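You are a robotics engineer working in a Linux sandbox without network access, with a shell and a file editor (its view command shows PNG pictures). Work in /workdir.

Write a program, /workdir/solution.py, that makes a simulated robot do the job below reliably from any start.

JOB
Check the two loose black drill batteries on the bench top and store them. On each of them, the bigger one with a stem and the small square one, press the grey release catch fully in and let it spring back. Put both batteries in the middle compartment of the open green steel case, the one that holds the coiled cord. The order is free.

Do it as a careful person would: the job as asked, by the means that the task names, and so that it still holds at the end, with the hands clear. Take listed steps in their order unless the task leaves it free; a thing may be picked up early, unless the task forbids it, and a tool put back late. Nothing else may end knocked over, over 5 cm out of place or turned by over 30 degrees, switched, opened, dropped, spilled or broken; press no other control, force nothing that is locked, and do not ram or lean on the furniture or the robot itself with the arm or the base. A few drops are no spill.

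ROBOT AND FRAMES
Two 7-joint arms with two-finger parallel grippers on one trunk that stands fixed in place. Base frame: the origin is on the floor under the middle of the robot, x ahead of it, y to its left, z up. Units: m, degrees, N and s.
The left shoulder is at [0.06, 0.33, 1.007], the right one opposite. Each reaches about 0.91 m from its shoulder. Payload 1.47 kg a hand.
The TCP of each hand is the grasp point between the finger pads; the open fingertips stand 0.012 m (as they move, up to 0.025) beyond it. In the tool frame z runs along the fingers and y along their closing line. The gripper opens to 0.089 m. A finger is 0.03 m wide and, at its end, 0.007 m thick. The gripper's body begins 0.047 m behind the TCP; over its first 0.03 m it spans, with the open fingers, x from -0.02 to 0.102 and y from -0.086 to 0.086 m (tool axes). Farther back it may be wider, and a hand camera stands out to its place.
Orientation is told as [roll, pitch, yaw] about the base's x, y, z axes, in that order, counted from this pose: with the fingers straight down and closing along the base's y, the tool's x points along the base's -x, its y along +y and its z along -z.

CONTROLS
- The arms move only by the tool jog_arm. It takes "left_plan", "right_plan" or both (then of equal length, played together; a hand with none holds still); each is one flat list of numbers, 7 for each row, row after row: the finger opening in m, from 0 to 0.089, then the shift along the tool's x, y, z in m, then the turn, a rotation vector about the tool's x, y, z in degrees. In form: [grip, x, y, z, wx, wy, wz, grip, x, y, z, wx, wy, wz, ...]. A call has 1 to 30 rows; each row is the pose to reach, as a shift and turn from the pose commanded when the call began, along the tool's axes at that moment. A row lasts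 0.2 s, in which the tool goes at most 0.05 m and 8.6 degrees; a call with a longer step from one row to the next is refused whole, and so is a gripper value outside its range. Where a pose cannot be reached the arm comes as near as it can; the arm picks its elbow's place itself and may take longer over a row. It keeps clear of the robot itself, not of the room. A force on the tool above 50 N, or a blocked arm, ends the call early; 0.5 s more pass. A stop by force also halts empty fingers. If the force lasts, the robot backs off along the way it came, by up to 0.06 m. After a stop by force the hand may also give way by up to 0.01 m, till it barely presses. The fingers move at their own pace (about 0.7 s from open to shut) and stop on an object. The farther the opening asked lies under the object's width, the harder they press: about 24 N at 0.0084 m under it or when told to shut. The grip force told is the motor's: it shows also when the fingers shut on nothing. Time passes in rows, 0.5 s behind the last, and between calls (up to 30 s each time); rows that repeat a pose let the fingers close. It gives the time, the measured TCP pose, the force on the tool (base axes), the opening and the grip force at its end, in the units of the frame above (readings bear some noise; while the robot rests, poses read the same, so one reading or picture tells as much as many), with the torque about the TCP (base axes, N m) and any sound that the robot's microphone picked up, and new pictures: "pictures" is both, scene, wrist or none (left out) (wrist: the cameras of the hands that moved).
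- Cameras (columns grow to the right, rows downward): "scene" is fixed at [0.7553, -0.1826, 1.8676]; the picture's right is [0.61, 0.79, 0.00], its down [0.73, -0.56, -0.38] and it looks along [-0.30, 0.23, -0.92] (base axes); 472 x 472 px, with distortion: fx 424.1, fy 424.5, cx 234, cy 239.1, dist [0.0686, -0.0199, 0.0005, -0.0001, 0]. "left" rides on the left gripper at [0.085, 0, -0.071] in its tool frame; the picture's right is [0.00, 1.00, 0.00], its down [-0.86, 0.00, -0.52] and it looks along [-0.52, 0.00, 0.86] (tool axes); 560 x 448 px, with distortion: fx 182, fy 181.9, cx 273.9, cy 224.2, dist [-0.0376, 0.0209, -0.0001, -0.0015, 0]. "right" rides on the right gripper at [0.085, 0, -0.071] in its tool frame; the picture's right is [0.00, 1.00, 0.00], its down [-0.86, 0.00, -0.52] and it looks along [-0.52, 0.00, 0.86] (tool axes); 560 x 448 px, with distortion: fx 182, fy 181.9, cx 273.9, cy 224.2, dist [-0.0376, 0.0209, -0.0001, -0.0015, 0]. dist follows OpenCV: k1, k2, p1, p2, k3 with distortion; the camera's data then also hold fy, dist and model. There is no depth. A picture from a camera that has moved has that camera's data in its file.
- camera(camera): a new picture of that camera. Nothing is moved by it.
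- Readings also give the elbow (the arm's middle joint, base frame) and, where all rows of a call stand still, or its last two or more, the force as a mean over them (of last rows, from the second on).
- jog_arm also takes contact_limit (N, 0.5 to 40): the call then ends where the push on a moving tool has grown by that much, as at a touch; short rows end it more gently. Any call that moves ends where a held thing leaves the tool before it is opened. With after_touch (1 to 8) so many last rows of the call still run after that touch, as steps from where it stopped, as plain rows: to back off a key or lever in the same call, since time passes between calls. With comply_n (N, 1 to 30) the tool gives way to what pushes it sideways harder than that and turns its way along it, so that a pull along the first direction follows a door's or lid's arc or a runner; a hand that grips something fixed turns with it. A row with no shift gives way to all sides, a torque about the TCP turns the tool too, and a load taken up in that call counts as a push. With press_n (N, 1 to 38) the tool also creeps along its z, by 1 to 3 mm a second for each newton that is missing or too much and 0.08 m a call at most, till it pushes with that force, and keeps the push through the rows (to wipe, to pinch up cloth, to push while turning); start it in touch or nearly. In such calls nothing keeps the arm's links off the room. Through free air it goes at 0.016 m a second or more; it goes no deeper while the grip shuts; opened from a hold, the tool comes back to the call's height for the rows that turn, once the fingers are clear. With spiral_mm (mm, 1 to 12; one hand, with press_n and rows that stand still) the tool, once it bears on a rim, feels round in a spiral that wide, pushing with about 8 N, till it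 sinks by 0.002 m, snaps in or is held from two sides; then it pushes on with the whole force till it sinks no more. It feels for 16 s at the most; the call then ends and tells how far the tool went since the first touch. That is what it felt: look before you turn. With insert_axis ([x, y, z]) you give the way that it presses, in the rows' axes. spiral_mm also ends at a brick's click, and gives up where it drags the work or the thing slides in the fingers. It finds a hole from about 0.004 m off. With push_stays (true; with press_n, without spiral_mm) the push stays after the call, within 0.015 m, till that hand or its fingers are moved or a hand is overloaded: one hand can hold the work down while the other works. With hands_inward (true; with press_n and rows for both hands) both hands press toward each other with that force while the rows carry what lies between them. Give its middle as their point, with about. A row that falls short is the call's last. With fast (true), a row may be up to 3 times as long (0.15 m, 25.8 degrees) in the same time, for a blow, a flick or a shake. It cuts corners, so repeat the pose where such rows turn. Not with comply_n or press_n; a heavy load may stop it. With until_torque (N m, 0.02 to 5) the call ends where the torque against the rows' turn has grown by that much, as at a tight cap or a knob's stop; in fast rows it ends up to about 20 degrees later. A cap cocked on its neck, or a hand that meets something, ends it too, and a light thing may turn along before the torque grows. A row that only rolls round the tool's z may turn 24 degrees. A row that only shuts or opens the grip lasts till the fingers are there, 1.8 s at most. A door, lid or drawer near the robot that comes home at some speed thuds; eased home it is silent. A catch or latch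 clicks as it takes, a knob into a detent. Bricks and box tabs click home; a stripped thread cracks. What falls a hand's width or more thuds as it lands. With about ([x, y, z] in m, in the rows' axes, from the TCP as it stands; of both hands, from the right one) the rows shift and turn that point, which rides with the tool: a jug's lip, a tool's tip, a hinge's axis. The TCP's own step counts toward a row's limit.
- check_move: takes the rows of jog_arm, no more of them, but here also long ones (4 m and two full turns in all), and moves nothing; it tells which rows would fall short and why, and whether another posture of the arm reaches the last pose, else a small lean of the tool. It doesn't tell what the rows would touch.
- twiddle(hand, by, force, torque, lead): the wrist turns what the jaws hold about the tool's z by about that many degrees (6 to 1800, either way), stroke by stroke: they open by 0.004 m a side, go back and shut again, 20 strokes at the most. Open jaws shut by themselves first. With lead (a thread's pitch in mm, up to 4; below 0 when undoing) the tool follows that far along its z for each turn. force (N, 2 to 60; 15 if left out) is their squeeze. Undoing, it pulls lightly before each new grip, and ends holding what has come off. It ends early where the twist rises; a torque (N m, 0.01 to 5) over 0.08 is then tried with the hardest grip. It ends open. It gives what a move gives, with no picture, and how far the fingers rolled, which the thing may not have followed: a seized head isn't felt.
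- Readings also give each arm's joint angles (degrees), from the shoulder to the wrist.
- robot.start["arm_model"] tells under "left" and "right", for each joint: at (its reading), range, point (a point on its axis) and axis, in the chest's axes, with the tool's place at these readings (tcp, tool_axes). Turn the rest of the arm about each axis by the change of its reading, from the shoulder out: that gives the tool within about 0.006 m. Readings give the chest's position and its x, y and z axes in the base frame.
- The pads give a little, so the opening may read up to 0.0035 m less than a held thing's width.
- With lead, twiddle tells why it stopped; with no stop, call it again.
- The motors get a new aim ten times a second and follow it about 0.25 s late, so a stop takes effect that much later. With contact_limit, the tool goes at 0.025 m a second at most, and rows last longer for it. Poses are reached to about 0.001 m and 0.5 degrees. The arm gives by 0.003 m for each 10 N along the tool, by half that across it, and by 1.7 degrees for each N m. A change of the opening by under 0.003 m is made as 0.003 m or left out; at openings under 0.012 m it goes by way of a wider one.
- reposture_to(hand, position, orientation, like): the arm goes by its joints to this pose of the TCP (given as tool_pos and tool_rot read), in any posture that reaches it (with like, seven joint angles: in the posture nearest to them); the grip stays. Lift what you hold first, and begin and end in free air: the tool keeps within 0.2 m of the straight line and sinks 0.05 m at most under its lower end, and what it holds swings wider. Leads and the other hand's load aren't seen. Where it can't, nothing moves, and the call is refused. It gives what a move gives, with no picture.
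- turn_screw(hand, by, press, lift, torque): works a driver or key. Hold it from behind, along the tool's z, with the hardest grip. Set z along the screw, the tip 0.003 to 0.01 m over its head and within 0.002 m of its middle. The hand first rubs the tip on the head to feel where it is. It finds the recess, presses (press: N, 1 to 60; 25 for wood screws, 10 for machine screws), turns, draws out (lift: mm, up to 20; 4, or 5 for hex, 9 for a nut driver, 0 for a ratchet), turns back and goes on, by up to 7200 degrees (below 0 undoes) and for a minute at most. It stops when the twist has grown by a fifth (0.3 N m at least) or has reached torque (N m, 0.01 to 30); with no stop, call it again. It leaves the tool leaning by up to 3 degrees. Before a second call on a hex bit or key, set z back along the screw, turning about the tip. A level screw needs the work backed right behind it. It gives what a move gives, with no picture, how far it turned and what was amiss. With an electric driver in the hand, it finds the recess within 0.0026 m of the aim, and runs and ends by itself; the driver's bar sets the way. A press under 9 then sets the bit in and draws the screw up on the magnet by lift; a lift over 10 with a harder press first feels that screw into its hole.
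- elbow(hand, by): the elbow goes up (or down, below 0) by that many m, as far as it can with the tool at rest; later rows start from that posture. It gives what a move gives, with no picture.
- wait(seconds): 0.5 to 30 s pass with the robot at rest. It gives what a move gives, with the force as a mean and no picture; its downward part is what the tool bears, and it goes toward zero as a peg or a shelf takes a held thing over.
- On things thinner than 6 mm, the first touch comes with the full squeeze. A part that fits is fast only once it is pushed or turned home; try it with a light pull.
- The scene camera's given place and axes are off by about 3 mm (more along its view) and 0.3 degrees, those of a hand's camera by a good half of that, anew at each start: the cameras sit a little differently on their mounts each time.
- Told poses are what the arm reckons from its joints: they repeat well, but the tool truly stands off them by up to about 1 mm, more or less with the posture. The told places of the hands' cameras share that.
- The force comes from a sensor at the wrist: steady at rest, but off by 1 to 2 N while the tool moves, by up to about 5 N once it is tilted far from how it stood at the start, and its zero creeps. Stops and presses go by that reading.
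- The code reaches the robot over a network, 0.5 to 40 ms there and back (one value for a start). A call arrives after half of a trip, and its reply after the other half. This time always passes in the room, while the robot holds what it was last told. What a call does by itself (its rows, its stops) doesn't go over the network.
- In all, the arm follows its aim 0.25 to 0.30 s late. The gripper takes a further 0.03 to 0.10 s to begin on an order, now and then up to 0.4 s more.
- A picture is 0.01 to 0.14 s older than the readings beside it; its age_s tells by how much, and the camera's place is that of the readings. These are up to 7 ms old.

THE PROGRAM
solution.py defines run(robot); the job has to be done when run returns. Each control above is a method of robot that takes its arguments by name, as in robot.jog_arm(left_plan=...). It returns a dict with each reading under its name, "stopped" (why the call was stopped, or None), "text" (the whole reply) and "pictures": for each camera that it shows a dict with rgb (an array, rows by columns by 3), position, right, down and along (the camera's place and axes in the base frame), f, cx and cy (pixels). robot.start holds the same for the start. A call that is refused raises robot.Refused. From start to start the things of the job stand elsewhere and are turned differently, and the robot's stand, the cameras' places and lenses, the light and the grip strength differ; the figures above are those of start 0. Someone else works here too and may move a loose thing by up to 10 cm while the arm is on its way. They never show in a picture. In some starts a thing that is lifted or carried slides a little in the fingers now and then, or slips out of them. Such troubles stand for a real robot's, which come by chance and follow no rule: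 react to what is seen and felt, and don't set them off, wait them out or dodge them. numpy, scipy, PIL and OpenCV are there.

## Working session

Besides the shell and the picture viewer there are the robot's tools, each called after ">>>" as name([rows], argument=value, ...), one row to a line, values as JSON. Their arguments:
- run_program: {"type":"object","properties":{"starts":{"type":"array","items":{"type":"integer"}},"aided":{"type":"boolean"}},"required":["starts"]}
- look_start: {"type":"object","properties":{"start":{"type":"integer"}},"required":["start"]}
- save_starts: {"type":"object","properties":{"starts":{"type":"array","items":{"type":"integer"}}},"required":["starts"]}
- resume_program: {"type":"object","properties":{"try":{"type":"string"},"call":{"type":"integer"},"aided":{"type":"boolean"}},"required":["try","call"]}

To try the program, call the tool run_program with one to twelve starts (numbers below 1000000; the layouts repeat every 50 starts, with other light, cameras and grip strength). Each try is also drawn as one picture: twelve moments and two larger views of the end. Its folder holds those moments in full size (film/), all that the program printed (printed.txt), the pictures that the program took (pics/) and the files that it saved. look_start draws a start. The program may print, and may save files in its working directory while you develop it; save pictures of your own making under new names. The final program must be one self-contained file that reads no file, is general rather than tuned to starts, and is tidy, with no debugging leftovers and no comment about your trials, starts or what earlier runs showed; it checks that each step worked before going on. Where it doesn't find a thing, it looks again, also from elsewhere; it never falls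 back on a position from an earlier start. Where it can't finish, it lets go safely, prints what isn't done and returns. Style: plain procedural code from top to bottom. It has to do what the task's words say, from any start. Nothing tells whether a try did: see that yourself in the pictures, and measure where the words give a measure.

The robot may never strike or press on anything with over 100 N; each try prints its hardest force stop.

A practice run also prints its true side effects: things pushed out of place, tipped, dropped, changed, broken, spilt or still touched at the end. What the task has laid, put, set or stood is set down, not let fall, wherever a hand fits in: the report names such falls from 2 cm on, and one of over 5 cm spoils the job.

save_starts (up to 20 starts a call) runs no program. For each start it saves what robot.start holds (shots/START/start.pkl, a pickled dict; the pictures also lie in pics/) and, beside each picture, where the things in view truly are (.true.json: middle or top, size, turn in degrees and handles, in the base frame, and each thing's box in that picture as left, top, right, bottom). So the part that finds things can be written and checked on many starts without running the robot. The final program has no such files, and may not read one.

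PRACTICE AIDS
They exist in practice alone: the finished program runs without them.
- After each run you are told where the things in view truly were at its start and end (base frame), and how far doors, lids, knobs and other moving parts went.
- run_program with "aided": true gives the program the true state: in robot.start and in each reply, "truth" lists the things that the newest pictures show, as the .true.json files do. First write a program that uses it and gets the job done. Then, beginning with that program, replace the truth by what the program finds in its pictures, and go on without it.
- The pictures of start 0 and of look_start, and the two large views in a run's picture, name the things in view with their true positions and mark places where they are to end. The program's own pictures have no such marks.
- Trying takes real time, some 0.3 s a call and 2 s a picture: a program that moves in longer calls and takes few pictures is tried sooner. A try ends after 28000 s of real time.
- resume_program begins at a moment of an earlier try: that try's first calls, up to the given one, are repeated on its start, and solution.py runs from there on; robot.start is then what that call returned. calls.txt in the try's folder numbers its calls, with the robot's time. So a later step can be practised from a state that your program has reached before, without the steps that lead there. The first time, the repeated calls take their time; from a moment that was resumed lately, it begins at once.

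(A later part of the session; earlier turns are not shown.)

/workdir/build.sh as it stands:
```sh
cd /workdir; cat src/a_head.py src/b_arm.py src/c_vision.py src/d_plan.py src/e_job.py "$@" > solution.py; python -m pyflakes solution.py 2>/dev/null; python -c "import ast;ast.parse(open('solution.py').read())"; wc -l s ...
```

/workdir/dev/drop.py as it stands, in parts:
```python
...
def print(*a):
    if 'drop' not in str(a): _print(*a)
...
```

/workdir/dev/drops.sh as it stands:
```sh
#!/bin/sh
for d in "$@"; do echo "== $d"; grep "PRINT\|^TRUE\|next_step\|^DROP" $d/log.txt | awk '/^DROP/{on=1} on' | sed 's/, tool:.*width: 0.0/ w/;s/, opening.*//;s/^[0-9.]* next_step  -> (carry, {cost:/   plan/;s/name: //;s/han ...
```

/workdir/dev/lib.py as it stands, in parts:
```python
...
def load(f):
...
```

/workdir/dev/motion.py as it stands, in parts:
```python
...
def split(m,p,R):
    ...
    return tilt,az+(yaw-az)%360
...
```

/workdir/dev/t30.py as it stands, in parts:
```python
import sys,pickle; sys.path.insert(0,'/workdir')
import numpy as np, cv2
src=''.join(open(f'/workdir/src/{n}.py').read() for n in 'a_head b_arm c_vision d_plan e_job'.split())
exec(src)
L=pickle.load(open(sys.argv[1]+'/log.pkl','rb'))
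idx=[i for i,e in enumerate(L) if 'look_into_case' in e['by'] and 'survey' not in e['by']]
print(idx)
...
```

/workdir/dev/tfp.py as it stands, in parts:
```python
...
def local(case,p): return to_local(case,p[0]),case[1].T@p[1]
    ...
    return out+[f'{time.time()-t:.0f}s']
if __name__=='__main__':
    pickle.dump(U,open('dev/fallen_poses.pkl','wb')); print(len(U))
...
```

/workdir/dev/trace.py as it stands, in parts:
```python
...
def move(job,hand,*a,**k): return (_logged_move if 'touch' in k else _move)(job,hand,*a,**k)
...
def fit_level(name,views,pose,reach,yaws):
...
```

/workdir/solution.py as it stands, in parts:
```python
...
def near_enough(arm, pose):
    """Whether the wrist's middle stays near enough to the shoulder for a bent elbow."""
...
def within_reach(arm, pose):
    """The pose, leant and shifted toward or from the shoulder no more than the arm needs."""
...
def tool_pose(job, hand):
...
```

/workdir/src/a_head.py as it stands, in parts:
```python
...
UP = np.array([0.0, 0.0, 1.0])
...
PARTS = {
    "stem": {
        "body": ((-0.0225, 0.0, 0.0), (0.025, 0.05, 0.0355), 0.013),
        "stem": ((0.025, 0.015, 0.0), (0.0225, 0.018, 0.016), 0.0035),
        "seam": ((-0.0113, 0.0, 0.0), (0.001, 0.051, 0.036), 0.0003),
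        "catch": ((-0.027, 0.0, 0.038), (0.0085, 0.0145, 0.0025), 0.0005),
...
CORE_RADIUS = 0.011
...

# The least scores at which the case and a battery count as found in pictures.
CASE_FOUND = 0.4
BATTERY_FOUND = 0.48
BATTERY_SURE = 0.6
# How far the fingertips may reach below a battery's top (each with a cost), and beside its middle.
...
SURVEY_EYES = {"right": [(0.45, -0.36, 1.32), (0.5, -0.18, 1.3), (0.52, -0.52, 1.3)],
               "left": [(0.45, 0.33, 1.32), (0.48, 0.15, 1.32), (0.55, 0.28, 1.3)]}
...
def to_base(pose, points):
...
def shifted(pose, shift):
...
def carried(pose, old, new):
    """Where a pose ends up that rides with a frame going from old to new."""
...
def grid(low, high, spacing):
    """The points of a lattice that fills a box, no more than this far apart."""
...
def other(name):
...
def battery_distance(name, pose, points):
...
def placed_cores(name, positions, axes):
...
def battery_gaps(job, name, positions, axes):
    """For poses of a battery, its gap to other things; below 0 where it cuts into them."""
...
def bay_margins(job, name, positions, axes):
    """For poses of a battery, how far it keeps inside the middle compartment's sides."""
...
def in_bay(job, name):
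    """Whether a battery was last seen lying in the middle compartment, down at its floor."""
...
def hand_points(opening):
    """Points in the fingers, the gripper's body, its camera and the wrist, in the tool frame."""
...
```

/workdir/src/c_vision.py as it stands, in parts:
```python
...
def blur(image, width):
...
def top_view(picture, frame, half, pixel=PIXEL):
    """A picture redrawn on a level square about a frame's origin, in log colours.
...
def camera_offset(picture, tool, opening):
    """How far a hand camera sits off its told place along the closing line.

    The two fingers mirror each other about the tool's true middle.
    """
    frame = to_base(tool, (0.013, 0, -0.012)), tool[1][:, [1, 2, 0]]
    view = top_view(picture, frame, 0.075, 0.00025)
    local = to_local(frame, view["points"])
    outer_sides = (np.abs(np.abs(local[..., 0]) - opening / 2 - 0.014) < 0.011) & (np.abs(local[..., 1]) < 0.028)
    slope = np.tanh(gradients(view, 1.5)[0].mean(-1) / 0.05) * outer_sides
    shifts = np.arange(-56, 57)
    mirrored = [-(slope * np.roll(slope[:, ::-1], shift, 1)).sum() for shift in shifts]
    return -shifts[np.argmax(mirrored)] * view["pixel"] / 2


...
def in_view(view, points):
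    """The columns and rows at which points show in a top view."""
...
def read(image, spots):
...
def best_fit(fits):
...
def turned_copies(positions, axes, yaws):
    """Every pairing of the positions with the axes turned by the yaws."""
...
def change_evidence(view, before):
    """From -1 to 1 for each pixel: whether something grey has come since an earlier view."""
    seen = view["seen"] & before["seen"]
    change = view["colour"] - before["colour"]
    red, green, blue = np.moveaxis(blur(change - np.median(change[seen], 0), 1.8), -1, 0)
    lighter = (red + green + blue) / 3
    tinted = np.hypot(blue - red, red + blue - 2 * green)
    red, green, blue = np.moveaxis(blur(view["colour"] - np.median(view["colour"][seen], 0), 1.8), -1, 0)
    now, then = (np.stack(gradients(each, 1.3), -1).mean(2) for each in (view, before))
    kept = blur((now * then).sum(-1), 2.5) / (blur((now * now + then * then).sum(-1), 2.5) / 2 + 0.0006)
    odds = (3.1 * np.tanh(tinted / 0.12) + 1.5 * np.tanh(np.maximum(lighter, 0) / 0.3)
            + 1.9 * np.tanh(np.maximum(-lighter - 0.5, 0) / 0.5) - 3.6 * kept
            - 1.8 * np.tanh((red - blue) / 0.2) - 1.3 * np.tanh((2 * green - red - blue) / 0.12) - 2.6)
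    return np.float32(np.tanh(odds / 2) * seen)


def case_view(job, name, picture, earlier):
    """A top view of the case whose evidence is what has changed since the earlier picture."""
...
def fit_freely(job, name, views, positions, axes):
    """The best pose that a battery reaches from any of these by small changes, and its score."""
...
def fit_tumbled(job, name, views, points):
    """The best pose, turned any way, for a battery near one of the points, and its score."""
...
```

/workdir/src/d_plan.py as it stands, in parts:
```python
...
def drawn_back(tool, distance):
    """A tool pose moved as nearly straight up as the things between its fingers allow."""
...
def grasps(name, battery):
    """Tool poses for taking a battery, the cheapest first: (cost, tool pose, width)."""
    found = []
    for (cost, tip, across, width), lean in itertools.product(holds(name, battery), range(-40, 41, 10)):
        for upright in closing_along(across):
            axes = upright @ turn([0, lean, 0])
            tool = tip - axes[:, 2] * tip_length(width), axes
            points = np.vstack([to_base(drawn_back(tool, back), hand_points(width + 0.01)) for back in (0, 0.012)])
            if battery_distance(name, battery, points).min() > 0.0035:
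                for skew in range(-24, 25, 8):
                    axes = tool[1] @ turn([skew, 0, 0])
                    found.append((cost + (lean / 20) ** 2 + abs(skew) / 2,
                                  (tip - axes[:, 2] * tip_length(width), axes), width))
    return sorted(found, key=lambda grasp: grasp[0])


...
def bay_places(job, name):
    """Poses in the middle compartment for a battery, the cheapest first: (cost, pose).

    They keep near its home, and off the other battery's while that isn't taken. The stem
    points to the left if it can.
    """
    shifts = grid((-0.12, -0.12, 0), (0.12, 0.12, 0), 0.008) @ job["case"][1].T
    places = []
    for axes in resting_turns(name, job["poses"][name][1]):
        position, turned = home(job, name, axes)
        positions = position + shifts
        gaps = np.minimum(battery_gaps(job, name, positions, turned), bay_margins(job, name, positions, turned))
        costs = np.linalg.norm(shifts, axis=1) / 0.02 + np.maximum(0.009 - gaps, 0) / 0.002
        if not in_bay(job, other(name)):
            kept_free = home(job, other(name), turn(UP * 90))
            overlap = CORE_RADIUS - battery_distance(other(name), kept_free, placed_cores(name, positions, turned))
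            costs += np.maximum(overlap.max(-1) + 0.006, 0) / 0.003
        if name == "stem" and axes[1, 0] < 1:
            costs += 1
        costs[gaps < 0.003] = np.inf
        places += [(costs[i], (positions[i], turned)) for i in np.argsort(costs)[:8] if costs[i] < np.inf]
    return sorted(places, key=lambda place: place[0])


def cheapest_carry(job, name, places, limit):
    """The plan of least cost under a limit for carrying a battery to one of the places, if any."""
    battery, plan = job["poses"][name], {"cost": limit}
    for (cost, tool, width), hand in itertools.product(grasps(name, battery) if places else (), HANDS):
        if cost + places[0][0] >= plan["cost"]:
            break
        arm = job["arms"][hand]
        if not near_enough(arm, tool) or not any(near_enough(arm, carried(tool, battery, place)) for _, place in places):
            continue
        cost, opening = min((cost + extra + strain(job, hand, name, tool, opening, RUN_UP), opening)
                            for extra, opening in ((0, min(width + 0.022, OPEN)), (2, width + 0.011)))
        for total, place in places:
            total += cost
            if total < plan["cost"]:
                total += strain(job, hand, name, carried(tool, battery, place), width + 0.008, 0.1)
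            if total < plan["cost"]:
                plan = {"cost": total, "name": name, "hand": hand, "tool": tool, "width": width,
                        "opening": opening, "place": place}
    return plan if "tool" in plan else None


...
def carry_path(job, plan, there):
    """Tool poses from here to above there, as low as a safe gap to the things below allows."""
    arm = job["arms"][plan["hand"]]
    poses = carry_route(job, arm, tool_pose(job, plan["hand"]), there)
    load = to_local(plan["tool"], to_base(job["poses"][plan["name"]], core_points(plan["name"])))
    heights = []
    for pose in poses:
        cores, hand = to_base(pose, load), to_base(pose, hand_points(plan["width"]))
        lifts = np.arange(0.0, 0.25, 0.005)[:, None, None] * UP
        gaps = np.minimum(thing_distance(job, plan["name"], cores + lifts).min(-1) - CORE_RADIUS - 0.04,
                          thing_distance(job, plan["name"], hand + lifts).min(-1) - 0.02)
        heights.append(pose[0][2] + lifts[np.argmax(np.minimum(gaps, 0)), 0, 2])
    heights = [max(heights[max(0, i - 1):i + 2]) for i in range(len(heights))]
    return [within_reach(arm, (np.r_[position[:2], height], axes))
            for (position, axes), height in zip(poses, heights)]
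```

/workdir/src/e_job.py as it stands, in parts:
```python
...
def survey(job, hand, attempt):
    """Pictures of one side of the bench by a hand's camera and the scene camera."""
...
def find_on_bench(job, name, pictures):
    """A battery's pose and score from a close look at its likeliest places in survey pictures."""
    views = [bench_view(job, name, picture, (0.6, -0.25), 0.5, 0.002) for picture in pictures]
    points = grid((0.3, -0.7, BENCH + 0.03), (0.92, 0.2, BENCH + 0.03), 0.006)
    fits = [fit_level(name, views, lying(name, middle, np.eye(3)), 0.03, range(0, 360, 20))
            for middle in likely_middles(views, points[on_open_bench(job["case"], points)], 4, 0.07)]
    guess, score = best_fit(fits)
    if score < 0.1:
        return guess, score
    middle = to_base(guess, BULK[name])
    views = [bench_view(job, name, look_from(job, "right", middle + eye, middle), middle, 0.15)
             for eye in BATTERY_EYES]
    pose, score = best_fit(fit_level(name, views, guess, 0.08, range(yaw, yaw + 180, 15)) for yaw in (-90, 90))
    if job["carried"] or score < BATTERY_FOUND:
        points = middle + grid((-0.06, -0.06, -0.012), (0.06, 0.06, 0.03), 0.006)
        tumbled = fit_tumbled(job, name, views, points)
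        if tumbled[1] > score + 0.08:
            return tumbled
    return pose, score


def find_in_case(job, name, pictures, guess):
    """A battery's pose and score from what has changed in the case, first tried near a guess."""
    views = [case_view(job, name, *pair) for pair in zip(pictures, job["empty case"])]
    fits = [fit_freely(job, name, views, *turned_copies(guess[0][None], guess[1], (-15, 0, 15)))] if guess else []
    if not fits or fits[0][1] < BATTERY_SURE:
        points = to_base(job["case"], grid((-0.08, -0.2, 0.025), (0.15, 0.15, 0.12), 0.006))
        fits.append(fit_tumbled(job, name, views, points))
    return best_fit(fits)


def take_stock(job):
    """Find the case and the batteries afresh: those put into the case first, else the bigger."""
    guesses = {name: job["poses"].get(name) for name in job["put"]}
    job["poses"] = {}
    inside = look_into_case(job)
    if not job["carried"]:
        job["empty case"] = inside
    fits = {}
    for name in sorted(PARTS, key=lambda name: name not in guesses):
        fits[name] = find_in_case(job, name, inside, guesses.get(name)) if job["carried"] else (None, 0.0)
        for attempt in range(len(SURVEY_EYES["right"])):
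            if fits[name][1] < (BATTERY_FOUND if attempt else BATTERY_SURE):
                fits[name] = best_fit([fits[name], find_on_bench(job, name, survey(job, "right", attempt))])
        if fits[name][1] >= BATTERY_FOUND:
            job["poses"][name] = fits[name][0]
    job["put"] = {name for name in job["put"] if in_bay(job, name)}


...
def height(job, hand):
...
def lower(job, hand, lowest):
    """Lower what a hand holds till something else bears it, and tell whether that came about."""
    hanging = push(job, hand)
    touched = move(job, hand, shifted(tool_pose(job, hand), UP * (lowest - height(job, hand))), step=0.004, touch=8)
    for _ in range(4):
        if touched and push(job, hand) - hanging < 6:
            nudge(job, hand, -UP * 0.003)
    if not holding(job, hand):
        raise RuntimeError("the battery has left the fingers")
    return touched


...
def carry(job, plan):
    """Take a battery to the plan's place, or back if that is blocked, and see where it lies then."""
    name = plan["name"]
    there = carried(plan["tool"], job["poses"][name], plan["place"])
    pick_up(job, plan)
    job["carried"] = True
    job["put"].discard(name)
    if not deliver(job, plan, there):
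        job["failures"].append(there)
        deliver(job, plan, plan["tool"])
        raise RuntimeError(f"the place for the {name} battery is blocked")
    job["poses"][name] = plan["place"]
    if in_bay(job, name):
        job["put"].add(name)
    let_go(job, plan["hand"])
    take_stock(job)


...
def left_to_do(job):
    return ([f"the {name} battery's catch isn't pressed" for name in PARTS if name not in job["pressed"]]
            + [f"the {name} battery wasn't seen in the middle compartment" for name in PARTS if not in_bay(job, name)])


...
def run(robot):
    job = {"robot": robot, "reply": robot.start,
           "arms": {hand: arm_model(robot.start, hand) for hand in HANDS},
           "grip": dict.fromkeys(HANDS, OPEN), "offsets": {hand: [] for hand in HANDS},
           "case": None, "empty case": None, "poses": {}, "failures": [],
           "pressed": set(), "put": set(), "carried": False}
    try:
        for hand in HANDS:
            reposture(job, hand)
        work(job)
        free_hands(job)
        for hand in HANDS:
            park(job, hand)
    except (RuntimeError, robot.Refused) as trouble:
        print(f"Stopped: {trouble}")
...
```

View /tmp/v.png

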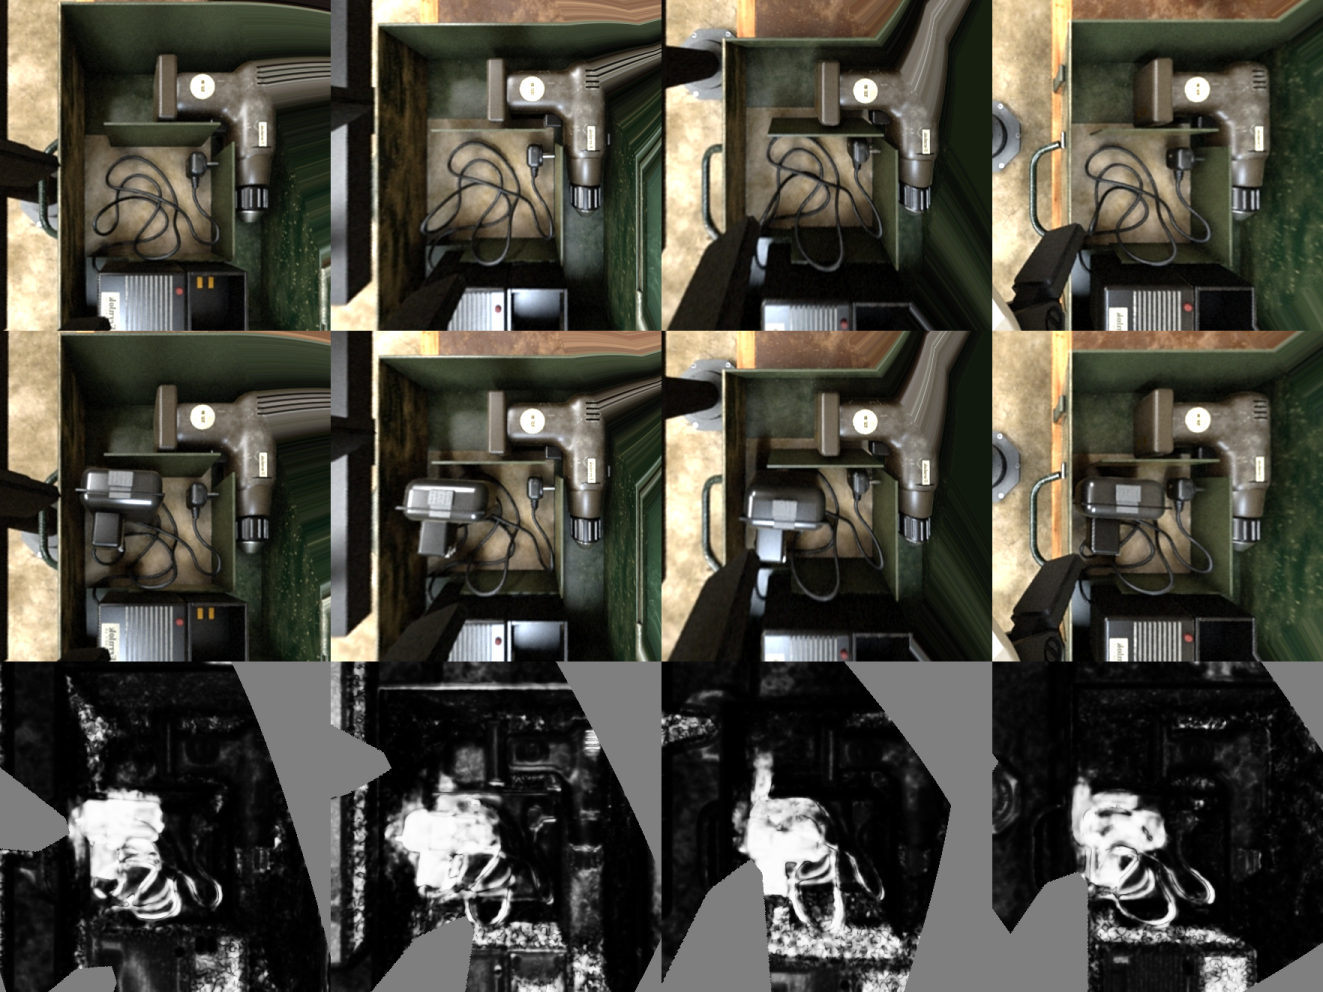

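```bash
cd /workdir && cat > dev/tdark.py <<'E'
import sys,pickle,glob; sys.path.insert(0,'/workdir')
import numpy as np, cv2
from multiprocessing import Pool
src=''.join(open(f'/workdir/src/{n}.py').read() for n in 'a_head b_arm c_vision d_plan e_job'.split())
old="    tinted = np.hypot(blue - red, red + blue - 2 * green)\n"
assert old in src
def variant(k):
    g={}
    s=src if not k else src.replace(old,f"    level = np.exp(blur(np.maximum(view['colour'], before['colour']).mean(-1), 1.8))\n    tinted = np.hypot(blue - red, red + blue - 2 * green) * (1 - ({k} / np.maximum(level, {k})) ** 2)\n")
    exec(s,g); return g
G={k:variant(k) for k in (0,7,10)}
def one(d):
    cv2.setNumThreads(1)
    L=pickle.load(open(d+'/log.pkl','rb'))
    idx=[i for i,e in enumerate(L) if 'look_into_case' in e['by'] and 'survey' not in e['by']]
    groups=[idx[i:i+4] for i in range(0,len(idx),4)]
    st=[l for l in open(d+'/log.txt') if l.startswith('STOCK')]
    pic=lambda l:int(l.split()[-1])
    grp=lambda l:[g for g in groups if g[-1]<pic(l)][-1]
    lifted=[l for l in st if "{'stem'}" in l or "{'square'}" in l]
    if not lifted: return d
    first=[l for l in st if "set()" in l]
    e=grp(first[0]); m=grp(lifted[0]); f=grp(st[-1])
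    inn='stem' if "{'stem'}" in lifted[0] else 'square'
    out=d[-8:]+' '+inn
    for k,g in G.items():
        job={'case':L[m[0]]['pic']['case'],'poses':{},'empty case':[L[i]['pic'] for i in e]}
        p,s=g['find_in_case'](job,inn,[L[i]['pic'] for i in m],None); job['poses'][inn]=p
        q,t=g['find_in_case'](job,g['other'](inn),[L[i]['pic'] for i in m],None)
        job['case']=L[f[0]]['pic']['case']
        r,u=g['find_in_case'](job,g['other'](inn),[L[i]['pic'] for i in f],None)
        out+=f' | {s:.2f} F{t:.2f} {u:.2f}'
    return out
if __name__=='__main__':
    ds=sorted(glob.glob('runs/015_start*')+glob.glob('runs/012_start*'))
    with Pool(2) as P:
        for o in P.imap(one,ds): print(o,flush=True)
E
OMP_NUM_THREADS=1 timeout 570 python3 dev/tdark.py
```

```text
_start12 stem | 0.95 F0.55 1.25 | 0.95 F0.50 1.24 | 0.95 F0.50 1.24
_start13 stem | 0.68 F0.06 0.91 | 0.68 F0.04 0.90 | 0.68 F0.07 0.89
_start14 stem | 0.90 F0.01 1.18 | 0.90 F0.01 1.18 | 0.90 F0.01 1.18
_start15 stem | 0.82 F0.17 0.95 | 0.82 F0.08 0.95 | 0.82 F0.00 0.94
_start16 stem | 0.90 F0.27 1.23 | 0.90 F0.25 1.23 | 0.90 F0.26 1.23
_start17 stem | 0.84 F0.34 1.08 | 0.84 F0.10 1.09 | 0.84 F0.02 1.08
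_start18 stem | 0.88 F0.06 1.21 | 0.88 F0.02 1.20 | 0.88 F0.01 1.20
_start19 stem | 0.91 F0.26 1.20 | 0.91 F0.22 1.20 | 0.91 F0.22 1.21
_start27 stem | 0.86 F0.11 1.04 | 0.86 F0.03 1.04 | 0.85 F0.01 1.04
_start28 stem | 0.83 F0.20 1.11 | 0.83 F0.17 1.11 | 0.82 F0.10 1.11
_start29 stem | 0.92 F0.28 1.31 | 0.92 F0.28 1.31 | 0.92 F0.28 1.30
_start30 stem | 0.93 F0.62 1.11 | 0.93 F0.60 1.11 | 0.93 F0.57 1.11
_start31 stem | 0.87 F0.06 1.00 | 0.87 F0.01 1.00 | 0.87 F0.01 0.99
_start32 stem | 0.91 F0.04 1.13 | 0.91 F0.04 1.13 | 0.90 F0.04 1.13
_start33 stem | 0.89 F0.20 1.27 | 0.89 F0.20 1.27 | 0.89 F0.20 1.27
_start34 stem | 0.85 F0.38 0.97 | 0.85 F0.38 0.97 | 0.86 F0.38 0.96
```

```bash
cd /workdir && cat >> dev/t30.py <<'E'
np.set_printoptions(precision=2,suppress=True,linewidth=150)
for p,q in zip(b,a):
    v=case_view(job,'square',p,q); w=top_view(q,v['frame'],0.22)
    ch=v['colour']-w['colour']; seen=v['seen']&w['seen']
    pt=to_base(job['case'],np.array([[[0.0,0.094,0.05],[0.07,0.14,0.08],[0.0,0.12,0.082]]]))
    for s in np.int32(in_view(v,pt))[0]:
        sl=np.s_[max(s[1]-5,0):s[1]+6,s[0]-8:s[0]+9]
        if s[1]<435: print(s,(np.exp(w['colour'][sl])-6).mean((0,1)),(np.exp(v['colour'][sl])-6).mean((0,1)),np.median(ch[seen],0),v['evidence'][sl].mean().round(2))
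    print()
E
python3 dev/t30.py runs/015_start30 0 1
```

```text
[2, 3, 4, 5, 22, 23, 24, 25, 26, 27, 28, 29, 30, 31, 32, 33, 34, 35, 36, 37, 45, 46, 47, 48]
[200 354] [6.94 5.98 4.12] [6.23 5.8  3.51] [-0.07 -0.07 -0.07] -0.56
[283 415] [13.29 13.09 12.6 ] [12.4  12.44 11.53] [-0.07 -0.07 -0.07] -0.47
[203 393] [85.26 87.94 90.06] [79.45 82.07 84.31] [-0.07 -0.07 -0.07] -0.83

[200 354] [15.9  16.33 15.85] [26.47 27.09 27.16] [-0.02 -0.02 -0.02] 0.05
[270 434] [3.12 2.79 2.34] [2.81 2.95 2.18] [-0.02 -0.02 -0.02] 0.39
[188 413] [114.99 120.39 126.41] [111.76 117.37 123.54] [-0.02 -0.02 -0.02] -0.37

[200 354] [16.49 16.94 16.13] [24.58 24.94 24.5 ] [0.03 0.03 0.03] -0.13
[205 428] [ 95.95  99.95 103.13] [ 99.   102.45 105.88] [0.03 0.03 0.03] -0.76

[200 354] [11.51 11.73 10.96] [7.06 7.56 6.76] [-0.03 -0.03 -0.03] -0.39
[300 429] [3.16 3.36 3.51] [2.83 2.58 2.9 ] [-0.03 -0.03 -0.03] 0.68
[221 409] [85.23 85.45 82.53] [80.81 80.85 77.88] [-0.03 -0.03 -0.03] -0.87
```

```bash
cd /workdir && grep -l "fell short" runs/01[1-5]*/log.txt; grep -h -B3 -m1 "fell short" runs/01[1-5]*/log.txt | cut -c1-420; cat dev/drops.sh; sh dev/drops.sh runs/014_start2* | cut -c1-190 | head -90
```

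```text
runs/011_start12/log.txt
runs/013_start23/log.txt
259.6 find_on_bench square  -> ([[0.4195, -0.3538, 0.873] yaw -55.0 up [0.0, 0.0, 1.0]], 1.1426)  (4.2s)
STOCK {'stem': ([-0.042, -0.014, 0.048], [0.1, -0.1, 1.0]), 'square': ([-0.045, -0.56, 0.019], [0.0, 0.0, 1.0])} {'stem'} {'right': np.float64(2.0), 'left': np.float64(1.5)} pic 63
259.6 next_step  -> (carry, {cost: 2.8000, name: square, hand: left, tool: [[0.4153, -0.3478, 0.8882] yaw -55.0 up [0.34, 0.0, -0.94]], width: 0.0560, opening: 0.0780, place: [[0.5021, 0.2421, 0.883] yaw -90.2 up [0.0, 0.0, 1.0]]})  (0.2s)
approach RAISED RuntimeError('the left arm fell short')
--
892.7 refine_case  -> ([[0.6157, 0.2083, 0.854] yaw 0.3 up [0.0, 0.0, 1.0]], 0.8756)  (0.2s)
892.7 fit_tumbled stem  -> ([[0.6184, 0.1785, 0.8985] yaw 128.8 up [-0.69, -0.48, -0.54]], 0.5492)  (8.3s)
892.7 find_in_case stem  -> ([[0.6184, 0.1785, 0.8985] yaw 128.8 up [-0.69, -0.48, -0.54]], 0.5492)  (8.8s)
find_on_bench RAISED RuntimeError('the right arm fell short') | time: 914.6 left_tool_pos: [0.2908, 0.5194, 1.1914] left_tool_rot: [-0.2, 20.0, 179.8] left_wrist_force: [1.4, -0.2, 0.8] left_wrist_torque: [0.02, 0.24, 0.0] left_width: 0.0888 left_finger_force: 0.0 left_joint angles: [15.5, -56.5, -28.9, 119.2, -21.9, 91.9, -10.9] left_elbow: [-0.1438, 0.413, 1.2
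#!/bin/sh
for d in "$@"; do echo "== $d"; grep "PRINT\|^TRUE\|next_step\|^DROP" $d/log.txt | awk '/^DROP/{on=1} on' | sed 's/, tool:.*width: 0.0/ w/;s/, opening.*//;s/^[0-9.]* next_step  -> (carry, {cost:/   plan/;s/name: //;s/hand: //;s/-0\.0\([],]\)/0\1/g' | cut -c1-170; done
== runs/014_start23
DROP stem -0.197
TRUE  stem [0.133, -0.381, 0.032] [-0.2, 0, -1.0] err 3mm 2deg square [-0.032, -0.415, 0.019] [0.0, 0.0, 1.0] err 3mm 5deg
   plan 8.7603, stem, right w500
DROP stem -0.183
TRUE  stem [0.107, -0.146, 0.091] [-0.7, 0.7, 0.0] err 3mm 5deg square [-0.032, -0.415, 0.019] [0.0, 0.0, 1.0] err 2mm 0deg
   plan 4.0776, stem, left w710
DROP stem -0.104
TRUE  stem [0.073, -0.093, 0.092] [-0.8, 0.5, 0.3] err 1mm 4deg square [-0.032, -0.415, 0.019] [0.0, 0.0, 1.0] err 2mm 5deg
   plan 4.0255, stem, left w710
TRUE  stem [-0.027, -0.013, 0.062] [0.2, 1.0, 0] err 5mm 5deg square [-0.032, -0.415, 0.019] [0.0, 0.0, 1.0] err 3mm 5deg
   plan 3.5041, square, left w560
DROP square -0.066
TRUE  stem [-0.027, -0.012, 0.062] [0.2, 1.0, 0] err 4mm 5deg square [0.061, -0.013, 0.049] [-0.7, 0.0, 0.8] err 1mm 2deg
   plan 6.6571, square, left w560
PRINT Setback: the fingers didn't get round the square battery
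TRUE  stem [-0.027, -0.012, 0.062] [0.2, 1.0, 0] err 4mm 5deg square [0.061, -0.013, 0.049] [-0.7, 0.0, 0.8] err 2mm 2deg
   plan 9.7214, square, left w560
PRINT Setback: the fingers didn't get round the square battery
TRUE  stem [-0.027, -0.012, 0.062] [0.2, 1.0, 0] err 4mm 5deg square [0.061, -0.013, 0.049] [-0.7, 0.0, 0.8] err 1mm 2deg
474.1 next_step  -> (None, None)  (0.4s)
PRINT Both catches are pressed and both batteries are stored.
== runs/014_start24
DROP stem -0.207
TRUE  stem [0.165, -0.343, 0.032] [-0.2, 0, -1.0] err 2mm 4deg square [-0.03, -0.509, 0.019] [0.0, 0.0, 1.0] err 2mm 1deg
   plan 4.8283, stem, right w500
DROP stem -0.132
TRUE  stem [0.078, -0.147, 0.093] [-0.5, 0.1, -0.9] err 3mm 30deg square [-0.03, -0.509, 0.019] [0.0, 0.0, 1.0] err 1mm 1deg
   plan 2.7985, stem, left w500
DROP stem -0.063
TRUE  stem [0.012, -0.076, 0.098] [0, 0, -1.0] err 2mm 2deg square [-0.03, -0.509, 0.019] [0.0, 0.0, 1.0] err 2mm 1deg
   plan 2.7995, stem, left w500
TRUE  stem [-0.04, -0.016, 0.046] [-0.9, 0, -0.4] err 3mm 71deg square [-0.03, -0.509, 0.019] [0.0, 0.0, 1.0] err 2mm 1deg
   plan 3.7297, square, left w560
DROP square -0.248
TRUE  stem [-0.04, -0.016, 0.046] [-0.9, 0, -0.4] err 3mm 71deg square [0.082, -0.254, 0.019] [0.0, 0.0, 1.0] err 1mm 0deg
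   plan 2.9699, square, left w560
DROP square -0.186
TRUE  stem [-0.04, -0.016, 0.046] [-0.9, 0, -0.4] err 3mm 71deg square [0.08, -0.235, 0.036] [-1.0, 0, 0] err 6mm 13deg
   plan 0.5220, square, left w560
DROP square -0.135
TRUE  stem [-0.04, -0.016, 0.046] [-0.9, 0, -0.4] err 3mm 71deg square [0.106, -0.073, 0.083] [0.0, -0.1, 1.0] err 3mm 7deg
   plan 1.8949, square, left w560
TRUE  stem [-0.04, -0.016, 0.046] [-0.9, 0, -0.4] err 3mm 71deg square [0.045, 0.023, 0.032] [0.0, 0.0, 1.0] err 4mm 5deg
549.3 next_step  -> (None, None)  (0.0s)
PRINT Both catches are pressed and both batteries are stored.
== runs/014_start25
DROP stem -0.22
TRUE  stem [0.11, -0.263, 0.046] [0.0, 1.0, 0] err 2mm 2deg square [-0.022, -0.489, 0.019] [0.0, 0.0, 1.0] err 1mm 1deg
   plan 1.9288, stem, left w710
DROP stem -0.135
TRUE  stem [0.052, 0.004, 0.061] [0.0, -1.0, 0.2] err 2mm 2deg square [-0.022, -0.489, 0.019] [0.0, 0.0, 1.0] err 1mm 1deg
   plan 0.8365, stem, left w500
DROP stem 0.003
TRUE  stem [0.041, -0.002, 0.058] [-0.1, -0.9, 0.3] err 3mm 3deg square [-0.022, -0.489, 0.019] [0.0, 0.0, 1.0] err 1mm 1deg
   plan 0.7827, stem, left w500
TRUE  stem [-0.039, -0.018, 0.059] [0.1, -1.0, 0] err 2mm 6deg square [-0.022, -0.489, 0.019] [0.0, 0.0, 1.0] err 1mm 1deg
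   plan 5.6500, square, left w560
DROP square -0.106
TRUE  stem [-0.039, -0.018, 0.059] [0.1, -1.0, 0] err 2mm 5deg square [0.048, -0.119, 0.083] [0.2, 0.0, 1.0] err 2mm 1deg
   plan 0.3136, square, left w560
DROP square -0.102
TRUE  stem [-0.042, -0.018, 0.059] [0.1, -1.0, 0] err 3mm 6deg square [0.032, -0.036, 0.044] [-1.0, 0.1, 0.0] err 1mm 3deg
   plan 2.3648, square, left w460
DROP square -0.037
TRUE  stem [-0.05, -0.016, 0.06] [0.1, -1.0, -0.1] err 2mm 2deg square [0.008, 0.035, 0.033] [0.1, 0.1, -1.0] err 1mm 179deg
   plan 6.8721, square, left w560
PRINT Setback: the fingers didn't get round the square battery
TRUE  stem [-0.05, -0.016, 0.06] [0.1, -1.0, -0.1] err 1mm 1deg square [0.008, 0.035, 0.033] [0.1, 0.1, -1.0] err 1mm 3deg
   plan 6.5857, square, left w560
TRUE  stem [-0.051, -0.016, 0.06] [0.1, -1.0, -0.1] err 2mm 2deg square [0.031, 0.038, 0.032] [-0.1, -0.1, -1.0] err 2mm 5deg
587.1 next_step  -> (None, None)  (0.0s)
PRINT Both catches are pressed and both batteries are stored.
== runs/014_start26
DROP stem -0.079
TRUE  stem [0.048, -0.11, 0.093] [0.0, 0.1, 1.0] err 3mm 0deg square [0.003, -0.554, 0.019] [0.0, 0.0, 1.0] err 3mm 3deg
   plan 2.5206, stem, right w500
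DROP stem -0.091
TRUE  stem [0.018, -0.081, 0.099] [0.1, 0.0, 1.0] err 3mm 1deg square [0.003, -0.554, 0.019] [0.0, 0.0, 1.0] err 3mm 2deg
   plan 2.8621, stem, right w500
DROP stem -0.068
TRUE  stem [0.016, 0.023, 0.044] [-0.7, 0.4, -0.6] err 3mm 2deg square [0.003, -0.554, 0.019] [0.0, 0.0, 1.0] err 3mm 2deg
   plan 7.6300, stem, left w500
TRUE  stem [-0.013, -0.019, 0.041] [-0.7, 0.4, -0.6] err 3mm 152deg square [0.003, -0.554, 0.019] [0.0, 0.0, 1.0] err 3mm 2deg
   plan 6.0123, square, right w560
DROP square -0.072
TRUE  stem [-0.013, -0.019, 0.041] [-0.7, 0.4, -0.6] err 3mm 151deg square [0.046, -0.1, 0.084] [-0.1, 0, 1.0] err 2mm 3deg
   plan 2.5119, square, left w560
DROP square -0.081
TRUE  stem [-0.016, -0.019, 0.041] [-0.7, 0.4, -0.6] err 2mm 155deg square [0.071, -0.038, 0.057] [0.0, 0.0, 1.0] err 3mm 3deg
```

```bash
cd /workdir && grep -c "fell short" runs/013_start23/log.txt; python3 - <<'E'
import pickle,numpy as np
L=pickle.load(open('runs/013_start23/log.pkl','rb'))
for i,e in enumerate(L):
    r=e['reply']
    if 880<r['time']<960: print(i,e['hand'],e['by'][-3:],r['time'],r['right_tool_pos'],r['right_tool_rot'],r['right_joint angles'])
E
grep -n -A1 "^jog\|91[0-9]\.[0-9]" runs/013_start23/calls.txt | cut -c1-150 | head -12; grep -B6 "approach RAISED RuntimeError('the left arm fell" runs/011_start12/log.txt | cut -c1-100 | tail -2
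```

```text
4
159 left ['look_into_case', 'look_from', 'take_picture'] 885.8 [0.2922, -0.5207, 1.1921] [-0.2, 19.9, -179.9] [-116.3, -52.4, 26.4, 115.0, 43.9, 111.6, -82.4]
160 left ['look_into_case', 'look_from', 'take_picture'] 888.3 [0.2922, -0.5208, 1.1923] [-0.2, 19.9, -179.9] [-116.2, -52.3, 26.4, 114.9, 43.8, 111.6, -82.4]
161 left ['look_into_case', 'look_from', 'take_picture'] 890.6 [0.2922, -0.5208, 1.1922] [-0.2, 19.9, -179.9] [-116.2, -52.3, 26.4, 115.0, 43.8, 111.6, -82.3]
162 left ['look_into_case', 'look_from', 'take_picture'] 892.7 [0.2922, -0.5208, 1.1922] [-0.2, 19.9, -179.9] [-116.2, -52.3, 26.4, 114.9, 43.8, 111.6, -82.3]
163 right ['survey', 'look_from', 'take_picture'] 907.4 [0.4189, -0.3588, 1.2132] [0.3, 33.9, 175.6] [-107.3, -76.2, 25.5, 119.7, 68.8, 114.2, -53.9]
164 scene ['take_stock', 'survey', 'take_picture'] 907.4 [0.4189, -0.3588, 1.2132] [0.3, 33.9, 175.6] [-107.3, -76.2, 25.5, 119.7, 68.8, 114.2, -53.9]
165 right ['find_on_bench', 'look_from', 'take_picture'] 913.0 [0.7747, -0.5727, 1.0282] [-0.2, 32.9, 161.4] [-159.5, -78.3, 73.8, 68.4, 101.7, 80.9, -30.4]
166 left ['look_into_case', 'look_from', 'take_picture'] 922.5 [0.2891, -0.5207, 1.1881] [0.2, 20.2, -179.7] [-116.9, -53.6, 26.1, 116.4, 44.3, 111.6, -83.6]
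167 left ['look_into_case', 'look_from', 'take_picture'] 924.2 [0.2891, -0.5208, 1.1882] [0.2, 20.2, -179.7] [-116.9, -53.6, 26.1, 116.4, 44.3, 111.6, -83.7]
168 left ['look_into_case', 'look_from', 'take_picture'] 925.9 [0.2891, -0.5207, 1.1882] [0.2, 20.2, -179.7] [-116.9, -53.6, 26.1, 116.4, 44.3, 111.6, -83.6]
169 left ['look_into_case', 'look_from', 'take_picture'] 928.0 [0.2892, -0.5207, 1.1881] [0.2, 20.2, -179.7] [-116.9, -53.6, 26.1, 116.4, 44.3, 111.6, -83.6]
170 right ['survey', 'look_from', 'take_picture'] 947.4 [0.4192, -0.3574, 1.2141] [0.3, 33.8, 175.5] [-107.9, -76.5, 25.3, 119.5, 69.2, 114.9, -53.8]
171 scene ['take_stock', 'survey', 'take_picture'] 947.4 [0.4192, -0.3574, 1.2141] [0.3, 33.8, 175.5] [-107.9, -76.5, 25.3, 119.5, 69.2, 114.9, -53.8]
172 right ['find_on_bench', 'look_from', 'take_picture'] 952.2 [0.836, -0.348, 1.018] [-0.4, 30.9, 178.5] [-150.0, -80.6, 70.3, 57.1, 106.5, 83.9, -25.0]
173 right ['find_on_bench', 'look_from', 'take_picture'] 954.7 [0.8274, -0.4715, 1.0237] [0.2, 25.7, 169.5] [-169.4, -75.9, 72.8, 38.5, 102.4, 87.1, -17.4]
174 right ['find_on_bench', 'look_from', 'take_picture'] 956.3 [0.8373, -0.3881, 1.0175] [0.1, 27.2, 175.7] [-159.1, -78.6, 70.2, 46.4, 105.2, 86.7, -20.5]
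419:419 913.0 s jog_arm
420:420 913.0 s camera
421:421 914.6 s jog_arm
422:422 916.1 s wait
423:423 919.5 s jog_arm
424-424 922.5 s jog_arm
259.6 next_step  -> (carry, {cost: 2.8000, name: square, hand: left, tool: [[0.4153, -0.3478, 0.8882
approach RAISED RuntimeError('the left arm fell short')
```

```bash
cd /workdir && cp -r src dev/src_015 && python3 - <<'E'
import re
def sub(path, old, new, count=1):
    s=open(path).read(); assert old in s, (path, old); open(path,'w').write(s.replace(old,new) if count==0 else s.replace(old,new,count))
A,C,D,J=('src/a_head.py','src/c_vision.py','src/d_plan.py','src/e_job.py')
sub(A,'''# The least scores at which the case and a battery count as found in pictures.
CASE_FOUND = 0.4
BATTERY_FOUND = 0.48
BATTERY_SURE = 0.6''','''# The least scores at which a thing counts as found in pictures, and at which the search ends at once.
CASE_FOUND = 0.4
BATTERY_FOUND = 0.48
BATTERY_SURE = 0.7''')
sub(C,'''    tinted = np.hypot(blue - red, red + blue - 2 * green)
''','''    brightness = np.exp(blur(np.maximum(view["colour"], before["colour"]).mean(-1), 1.8))
    tinted = np.hypot(blue - red, red + blue - 2 * green) * np.maximum(1 - (10 / brightness) ** 2, 0)
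''')
sub(C,'''    outer_sides = (np.abs(np.abs(local[..., 0]) - opening / 2 - 0.014) < 0.011) & (np.abs(local[..., 1]) < 0.028)
''','''    beyond_pads = np.abs(local[..., 0]) - opening / 2
    outer_sides = (np.abs(beyond_pads - 0.014) < 0.011) & (np.abs(local[..., 1]) < 0.028)
''')
sub(D,'''            points = np.vstack([to_base(drawn_back(tool, back), hand_points(width + 0.01)) for back in (0, 0.012)])
''','''            points = np.vstack([to_base(drawn_back(tool, back), hand_points(width + 0.01))
                                for back in (0, 0.012)])
''')
sub(D,'''        gaps = np.minimum(battery_gaps(job, name, positions, turned), bay_margins(job, name, positions, turned))
''','''        gaps = np.minimum(battery_gaps(job, name, positions, turned),
                          bay_margins(job, name, positions, turned))
''')
sub(D,'''            overlap = CORE_RADIUS - battery_distance(other(name), kept_free, placed_cores(name, positions, turned))
''','''            cores = placed_cores(name, positions, turned)
            overlap = CORE_RADIUS - battery_distance(other(name), kept_free, cores)
''')
sub(D,'''        arm = job["arms"][hand]
        if not near_enough(arm, tool) or not any(near_enough(arm, carried(tool, battery, place)) for _, place in places):
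            continue
''','''        arm, ends = job["arms"][hand], (carried(tool, battery, place) for _, place in places)
        if not near_enough(arm, tool) or not any(near_enough(arm, end) for end in ends):
            continue
''')
sub(J,'''    pose, score = best_fit(fit_level(name, views, guess, 0.08, range(yaw, yaw + 180, 15)) for yaw in (-90, 90))
    if job["carried"] or score < BATTERY_FOUND:''','''    pose, score = best_fit(fit_level(name, views, guess, 0.08, range(yaw, yaw + 180, 15))
                           for yaw in (-90, 90))
    if job["lifted"] or score < BATTERY_FOUND:''')
sub(J,'''    fits = [fit_freely(job, name, views, *turned_copies(guess[0][None], guess[1], (-15, 0, 15)))] if guess else []
    if not fits or fits[0][1] < BATTERY_SURE:
        points = to_base(job["case"], grid((-0.08, -0.2, 0.025), (0.15, 0.15, 0.12), 0.006))
        fits.append(fit_tumbled(job, name, views, points))
    return best_fit(fits)
''','''    fit = None, -np.inf
    if guess:
        fit = fit_freely(job, name, views, *turned_copies(guess[0][None], guess[1], (-15, 0, 15)))
    if fit[1] < BATTERY_SURE:
        points = to_base(job["case"], grid((-0.08, -0.2, 0.025), (0.15, 0.15, 0.12), 0.006))
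        fit = best_fit([fit, fit_tumbled(job, name, views, points)])
    return fit
''')
sub(J,'''    if not job["carried"]:
        job["empty case"] = inside
    fits = {}
    for name in sorted(PARTS, key=lambda name: name not in guesses):
        fits[name] = find_in_case(job, name, inside, guesses.get(name)) if job["carried"] else (None, 0.0)
        for attempt in range(len(SURVEY_EYES["right"])):
            if fits[name][1] < (BATTERY_FOUND if attempt else BATTERY_SURE):
                fits[name] = best_fit([fits[name], find_on_bench(job, name, survey(job, "right", attempt))])
        if fits[name][1] >= BATTERY_FOUND:
            job["poses"][name] = fits[name][0]
''','''    if not job["lifted"]:
        job["empty case"] = inside
    for name in sorted(PARTS, key=lambda name: name not in guesses):
        fit = find_in_case(job, name, inside, guesses.get(name)) if name in job["lifted"] else (None, 0.0)
        for attempt in range(len(SURVEY_EYES["right"])):
            if fit[1] < (BATTERY_FOUND if attempt else BATTERY_SURE):
                fit = best_fit([fit, find_on_bench(job, name, survey(job, "right", attempt))])
        if fit[1] >= BATTERY_FOUND:
            job["poses"][name] = fit[0]
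''')
sub(J,'''    touched = move(job, hand, shifted(tool_pose(job, hand), UP * (lowest - height(job, hand))), step=0.004, touch=8)
''','''    below = shifted(tool_pose(job, hand), UP * (lowest - height(job, hand)))
    touched = move(job, hand, below, step=0.004, touch=8)
''')
sub(J,'''    job["carried"] = True
''','''    job["lifted"].add(name)
''')
sub(J,'''"pressed": set(), "put": set(), "carried": False}''','''"pressed": set(), "lifted": set(), "put": set()}''')
sub(J,'''            + [f"the {name} battery wasn't seen in the middle compartment" for name in PARTS if not in_bay(job, name)])''',
'''            + [f"the {name} battery wasn't seen in the middle compartment"
               for name in PARTS if not in_bay(job, name)])''')
E
grep -n '"carried"' src/*.py dev/trace.py dev/drop.py; awk 'length > 110 {print FILENAME": "FNR": "length}' src/*.py; sh build.sh; python3 - <<'E'
import ast,re,builtins
s=open('/workdir/solution.py').read(); t=ast.parse(s)
names=[n.name for n in t.body if isinstance(n,ast.FunctionDef)]+[x.id for n in t.body if isinstance(n,ast.Assign) for x in n.targets]
print('unused',[n for n in names if len(re.findall(r'\b'+n+r'\b',s))<2])
print('dups',{n for n in names if names.count(n)>1})
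for f in t.body:
    if isinstance(f,ast.FunctionDef):
        st={x.id for x in ast.walk(f) if isinstance(x,ast.Name) and isinstance(x.ctx,ast.Store)}|{a.arg for x in ast.walk(f) if isinstance(x,ast.arguments) for a in x.args+x.kwonlyargs}
        ld={x.id for x in ast.walk(f) if isinstance(x,ast.Name) and isinstance(x.ctx,ast.Load)}
        if st-ld-{'_'}: print(f.name,'unused',st-ld-{'_'})
        sh=st&set(names)
        if sh: print(f.name,'shadows',sh)
E
```

```text
1451 solution.py
unused []
dups set()
carry_path shadows {'height'}
```

```bash
cd /workdir && python3 - <<'E'
p='src/d_plan.py'; s=open(p).read()
old='''    return [within_reach(arm, (np.r_[position[:2], height], axes))
            for (position, axes), height in zip(poses, heights)]'''
assert old in s
s=s.replace(old,'''    return [within_reach(arm, (np.r_[position[:2], z], axes)) for (position, axes), z in zip(poses, heights)]''')
open(p,'w').write(s)
E
awk 'length > 110 {print FILENAME": "FNR": "length}' src/*.py; sh build.sh dev/trace.py && python3 -c "import ast;ast.parse(open('solution.py').read())"
```

```text
1502 solution.py
```

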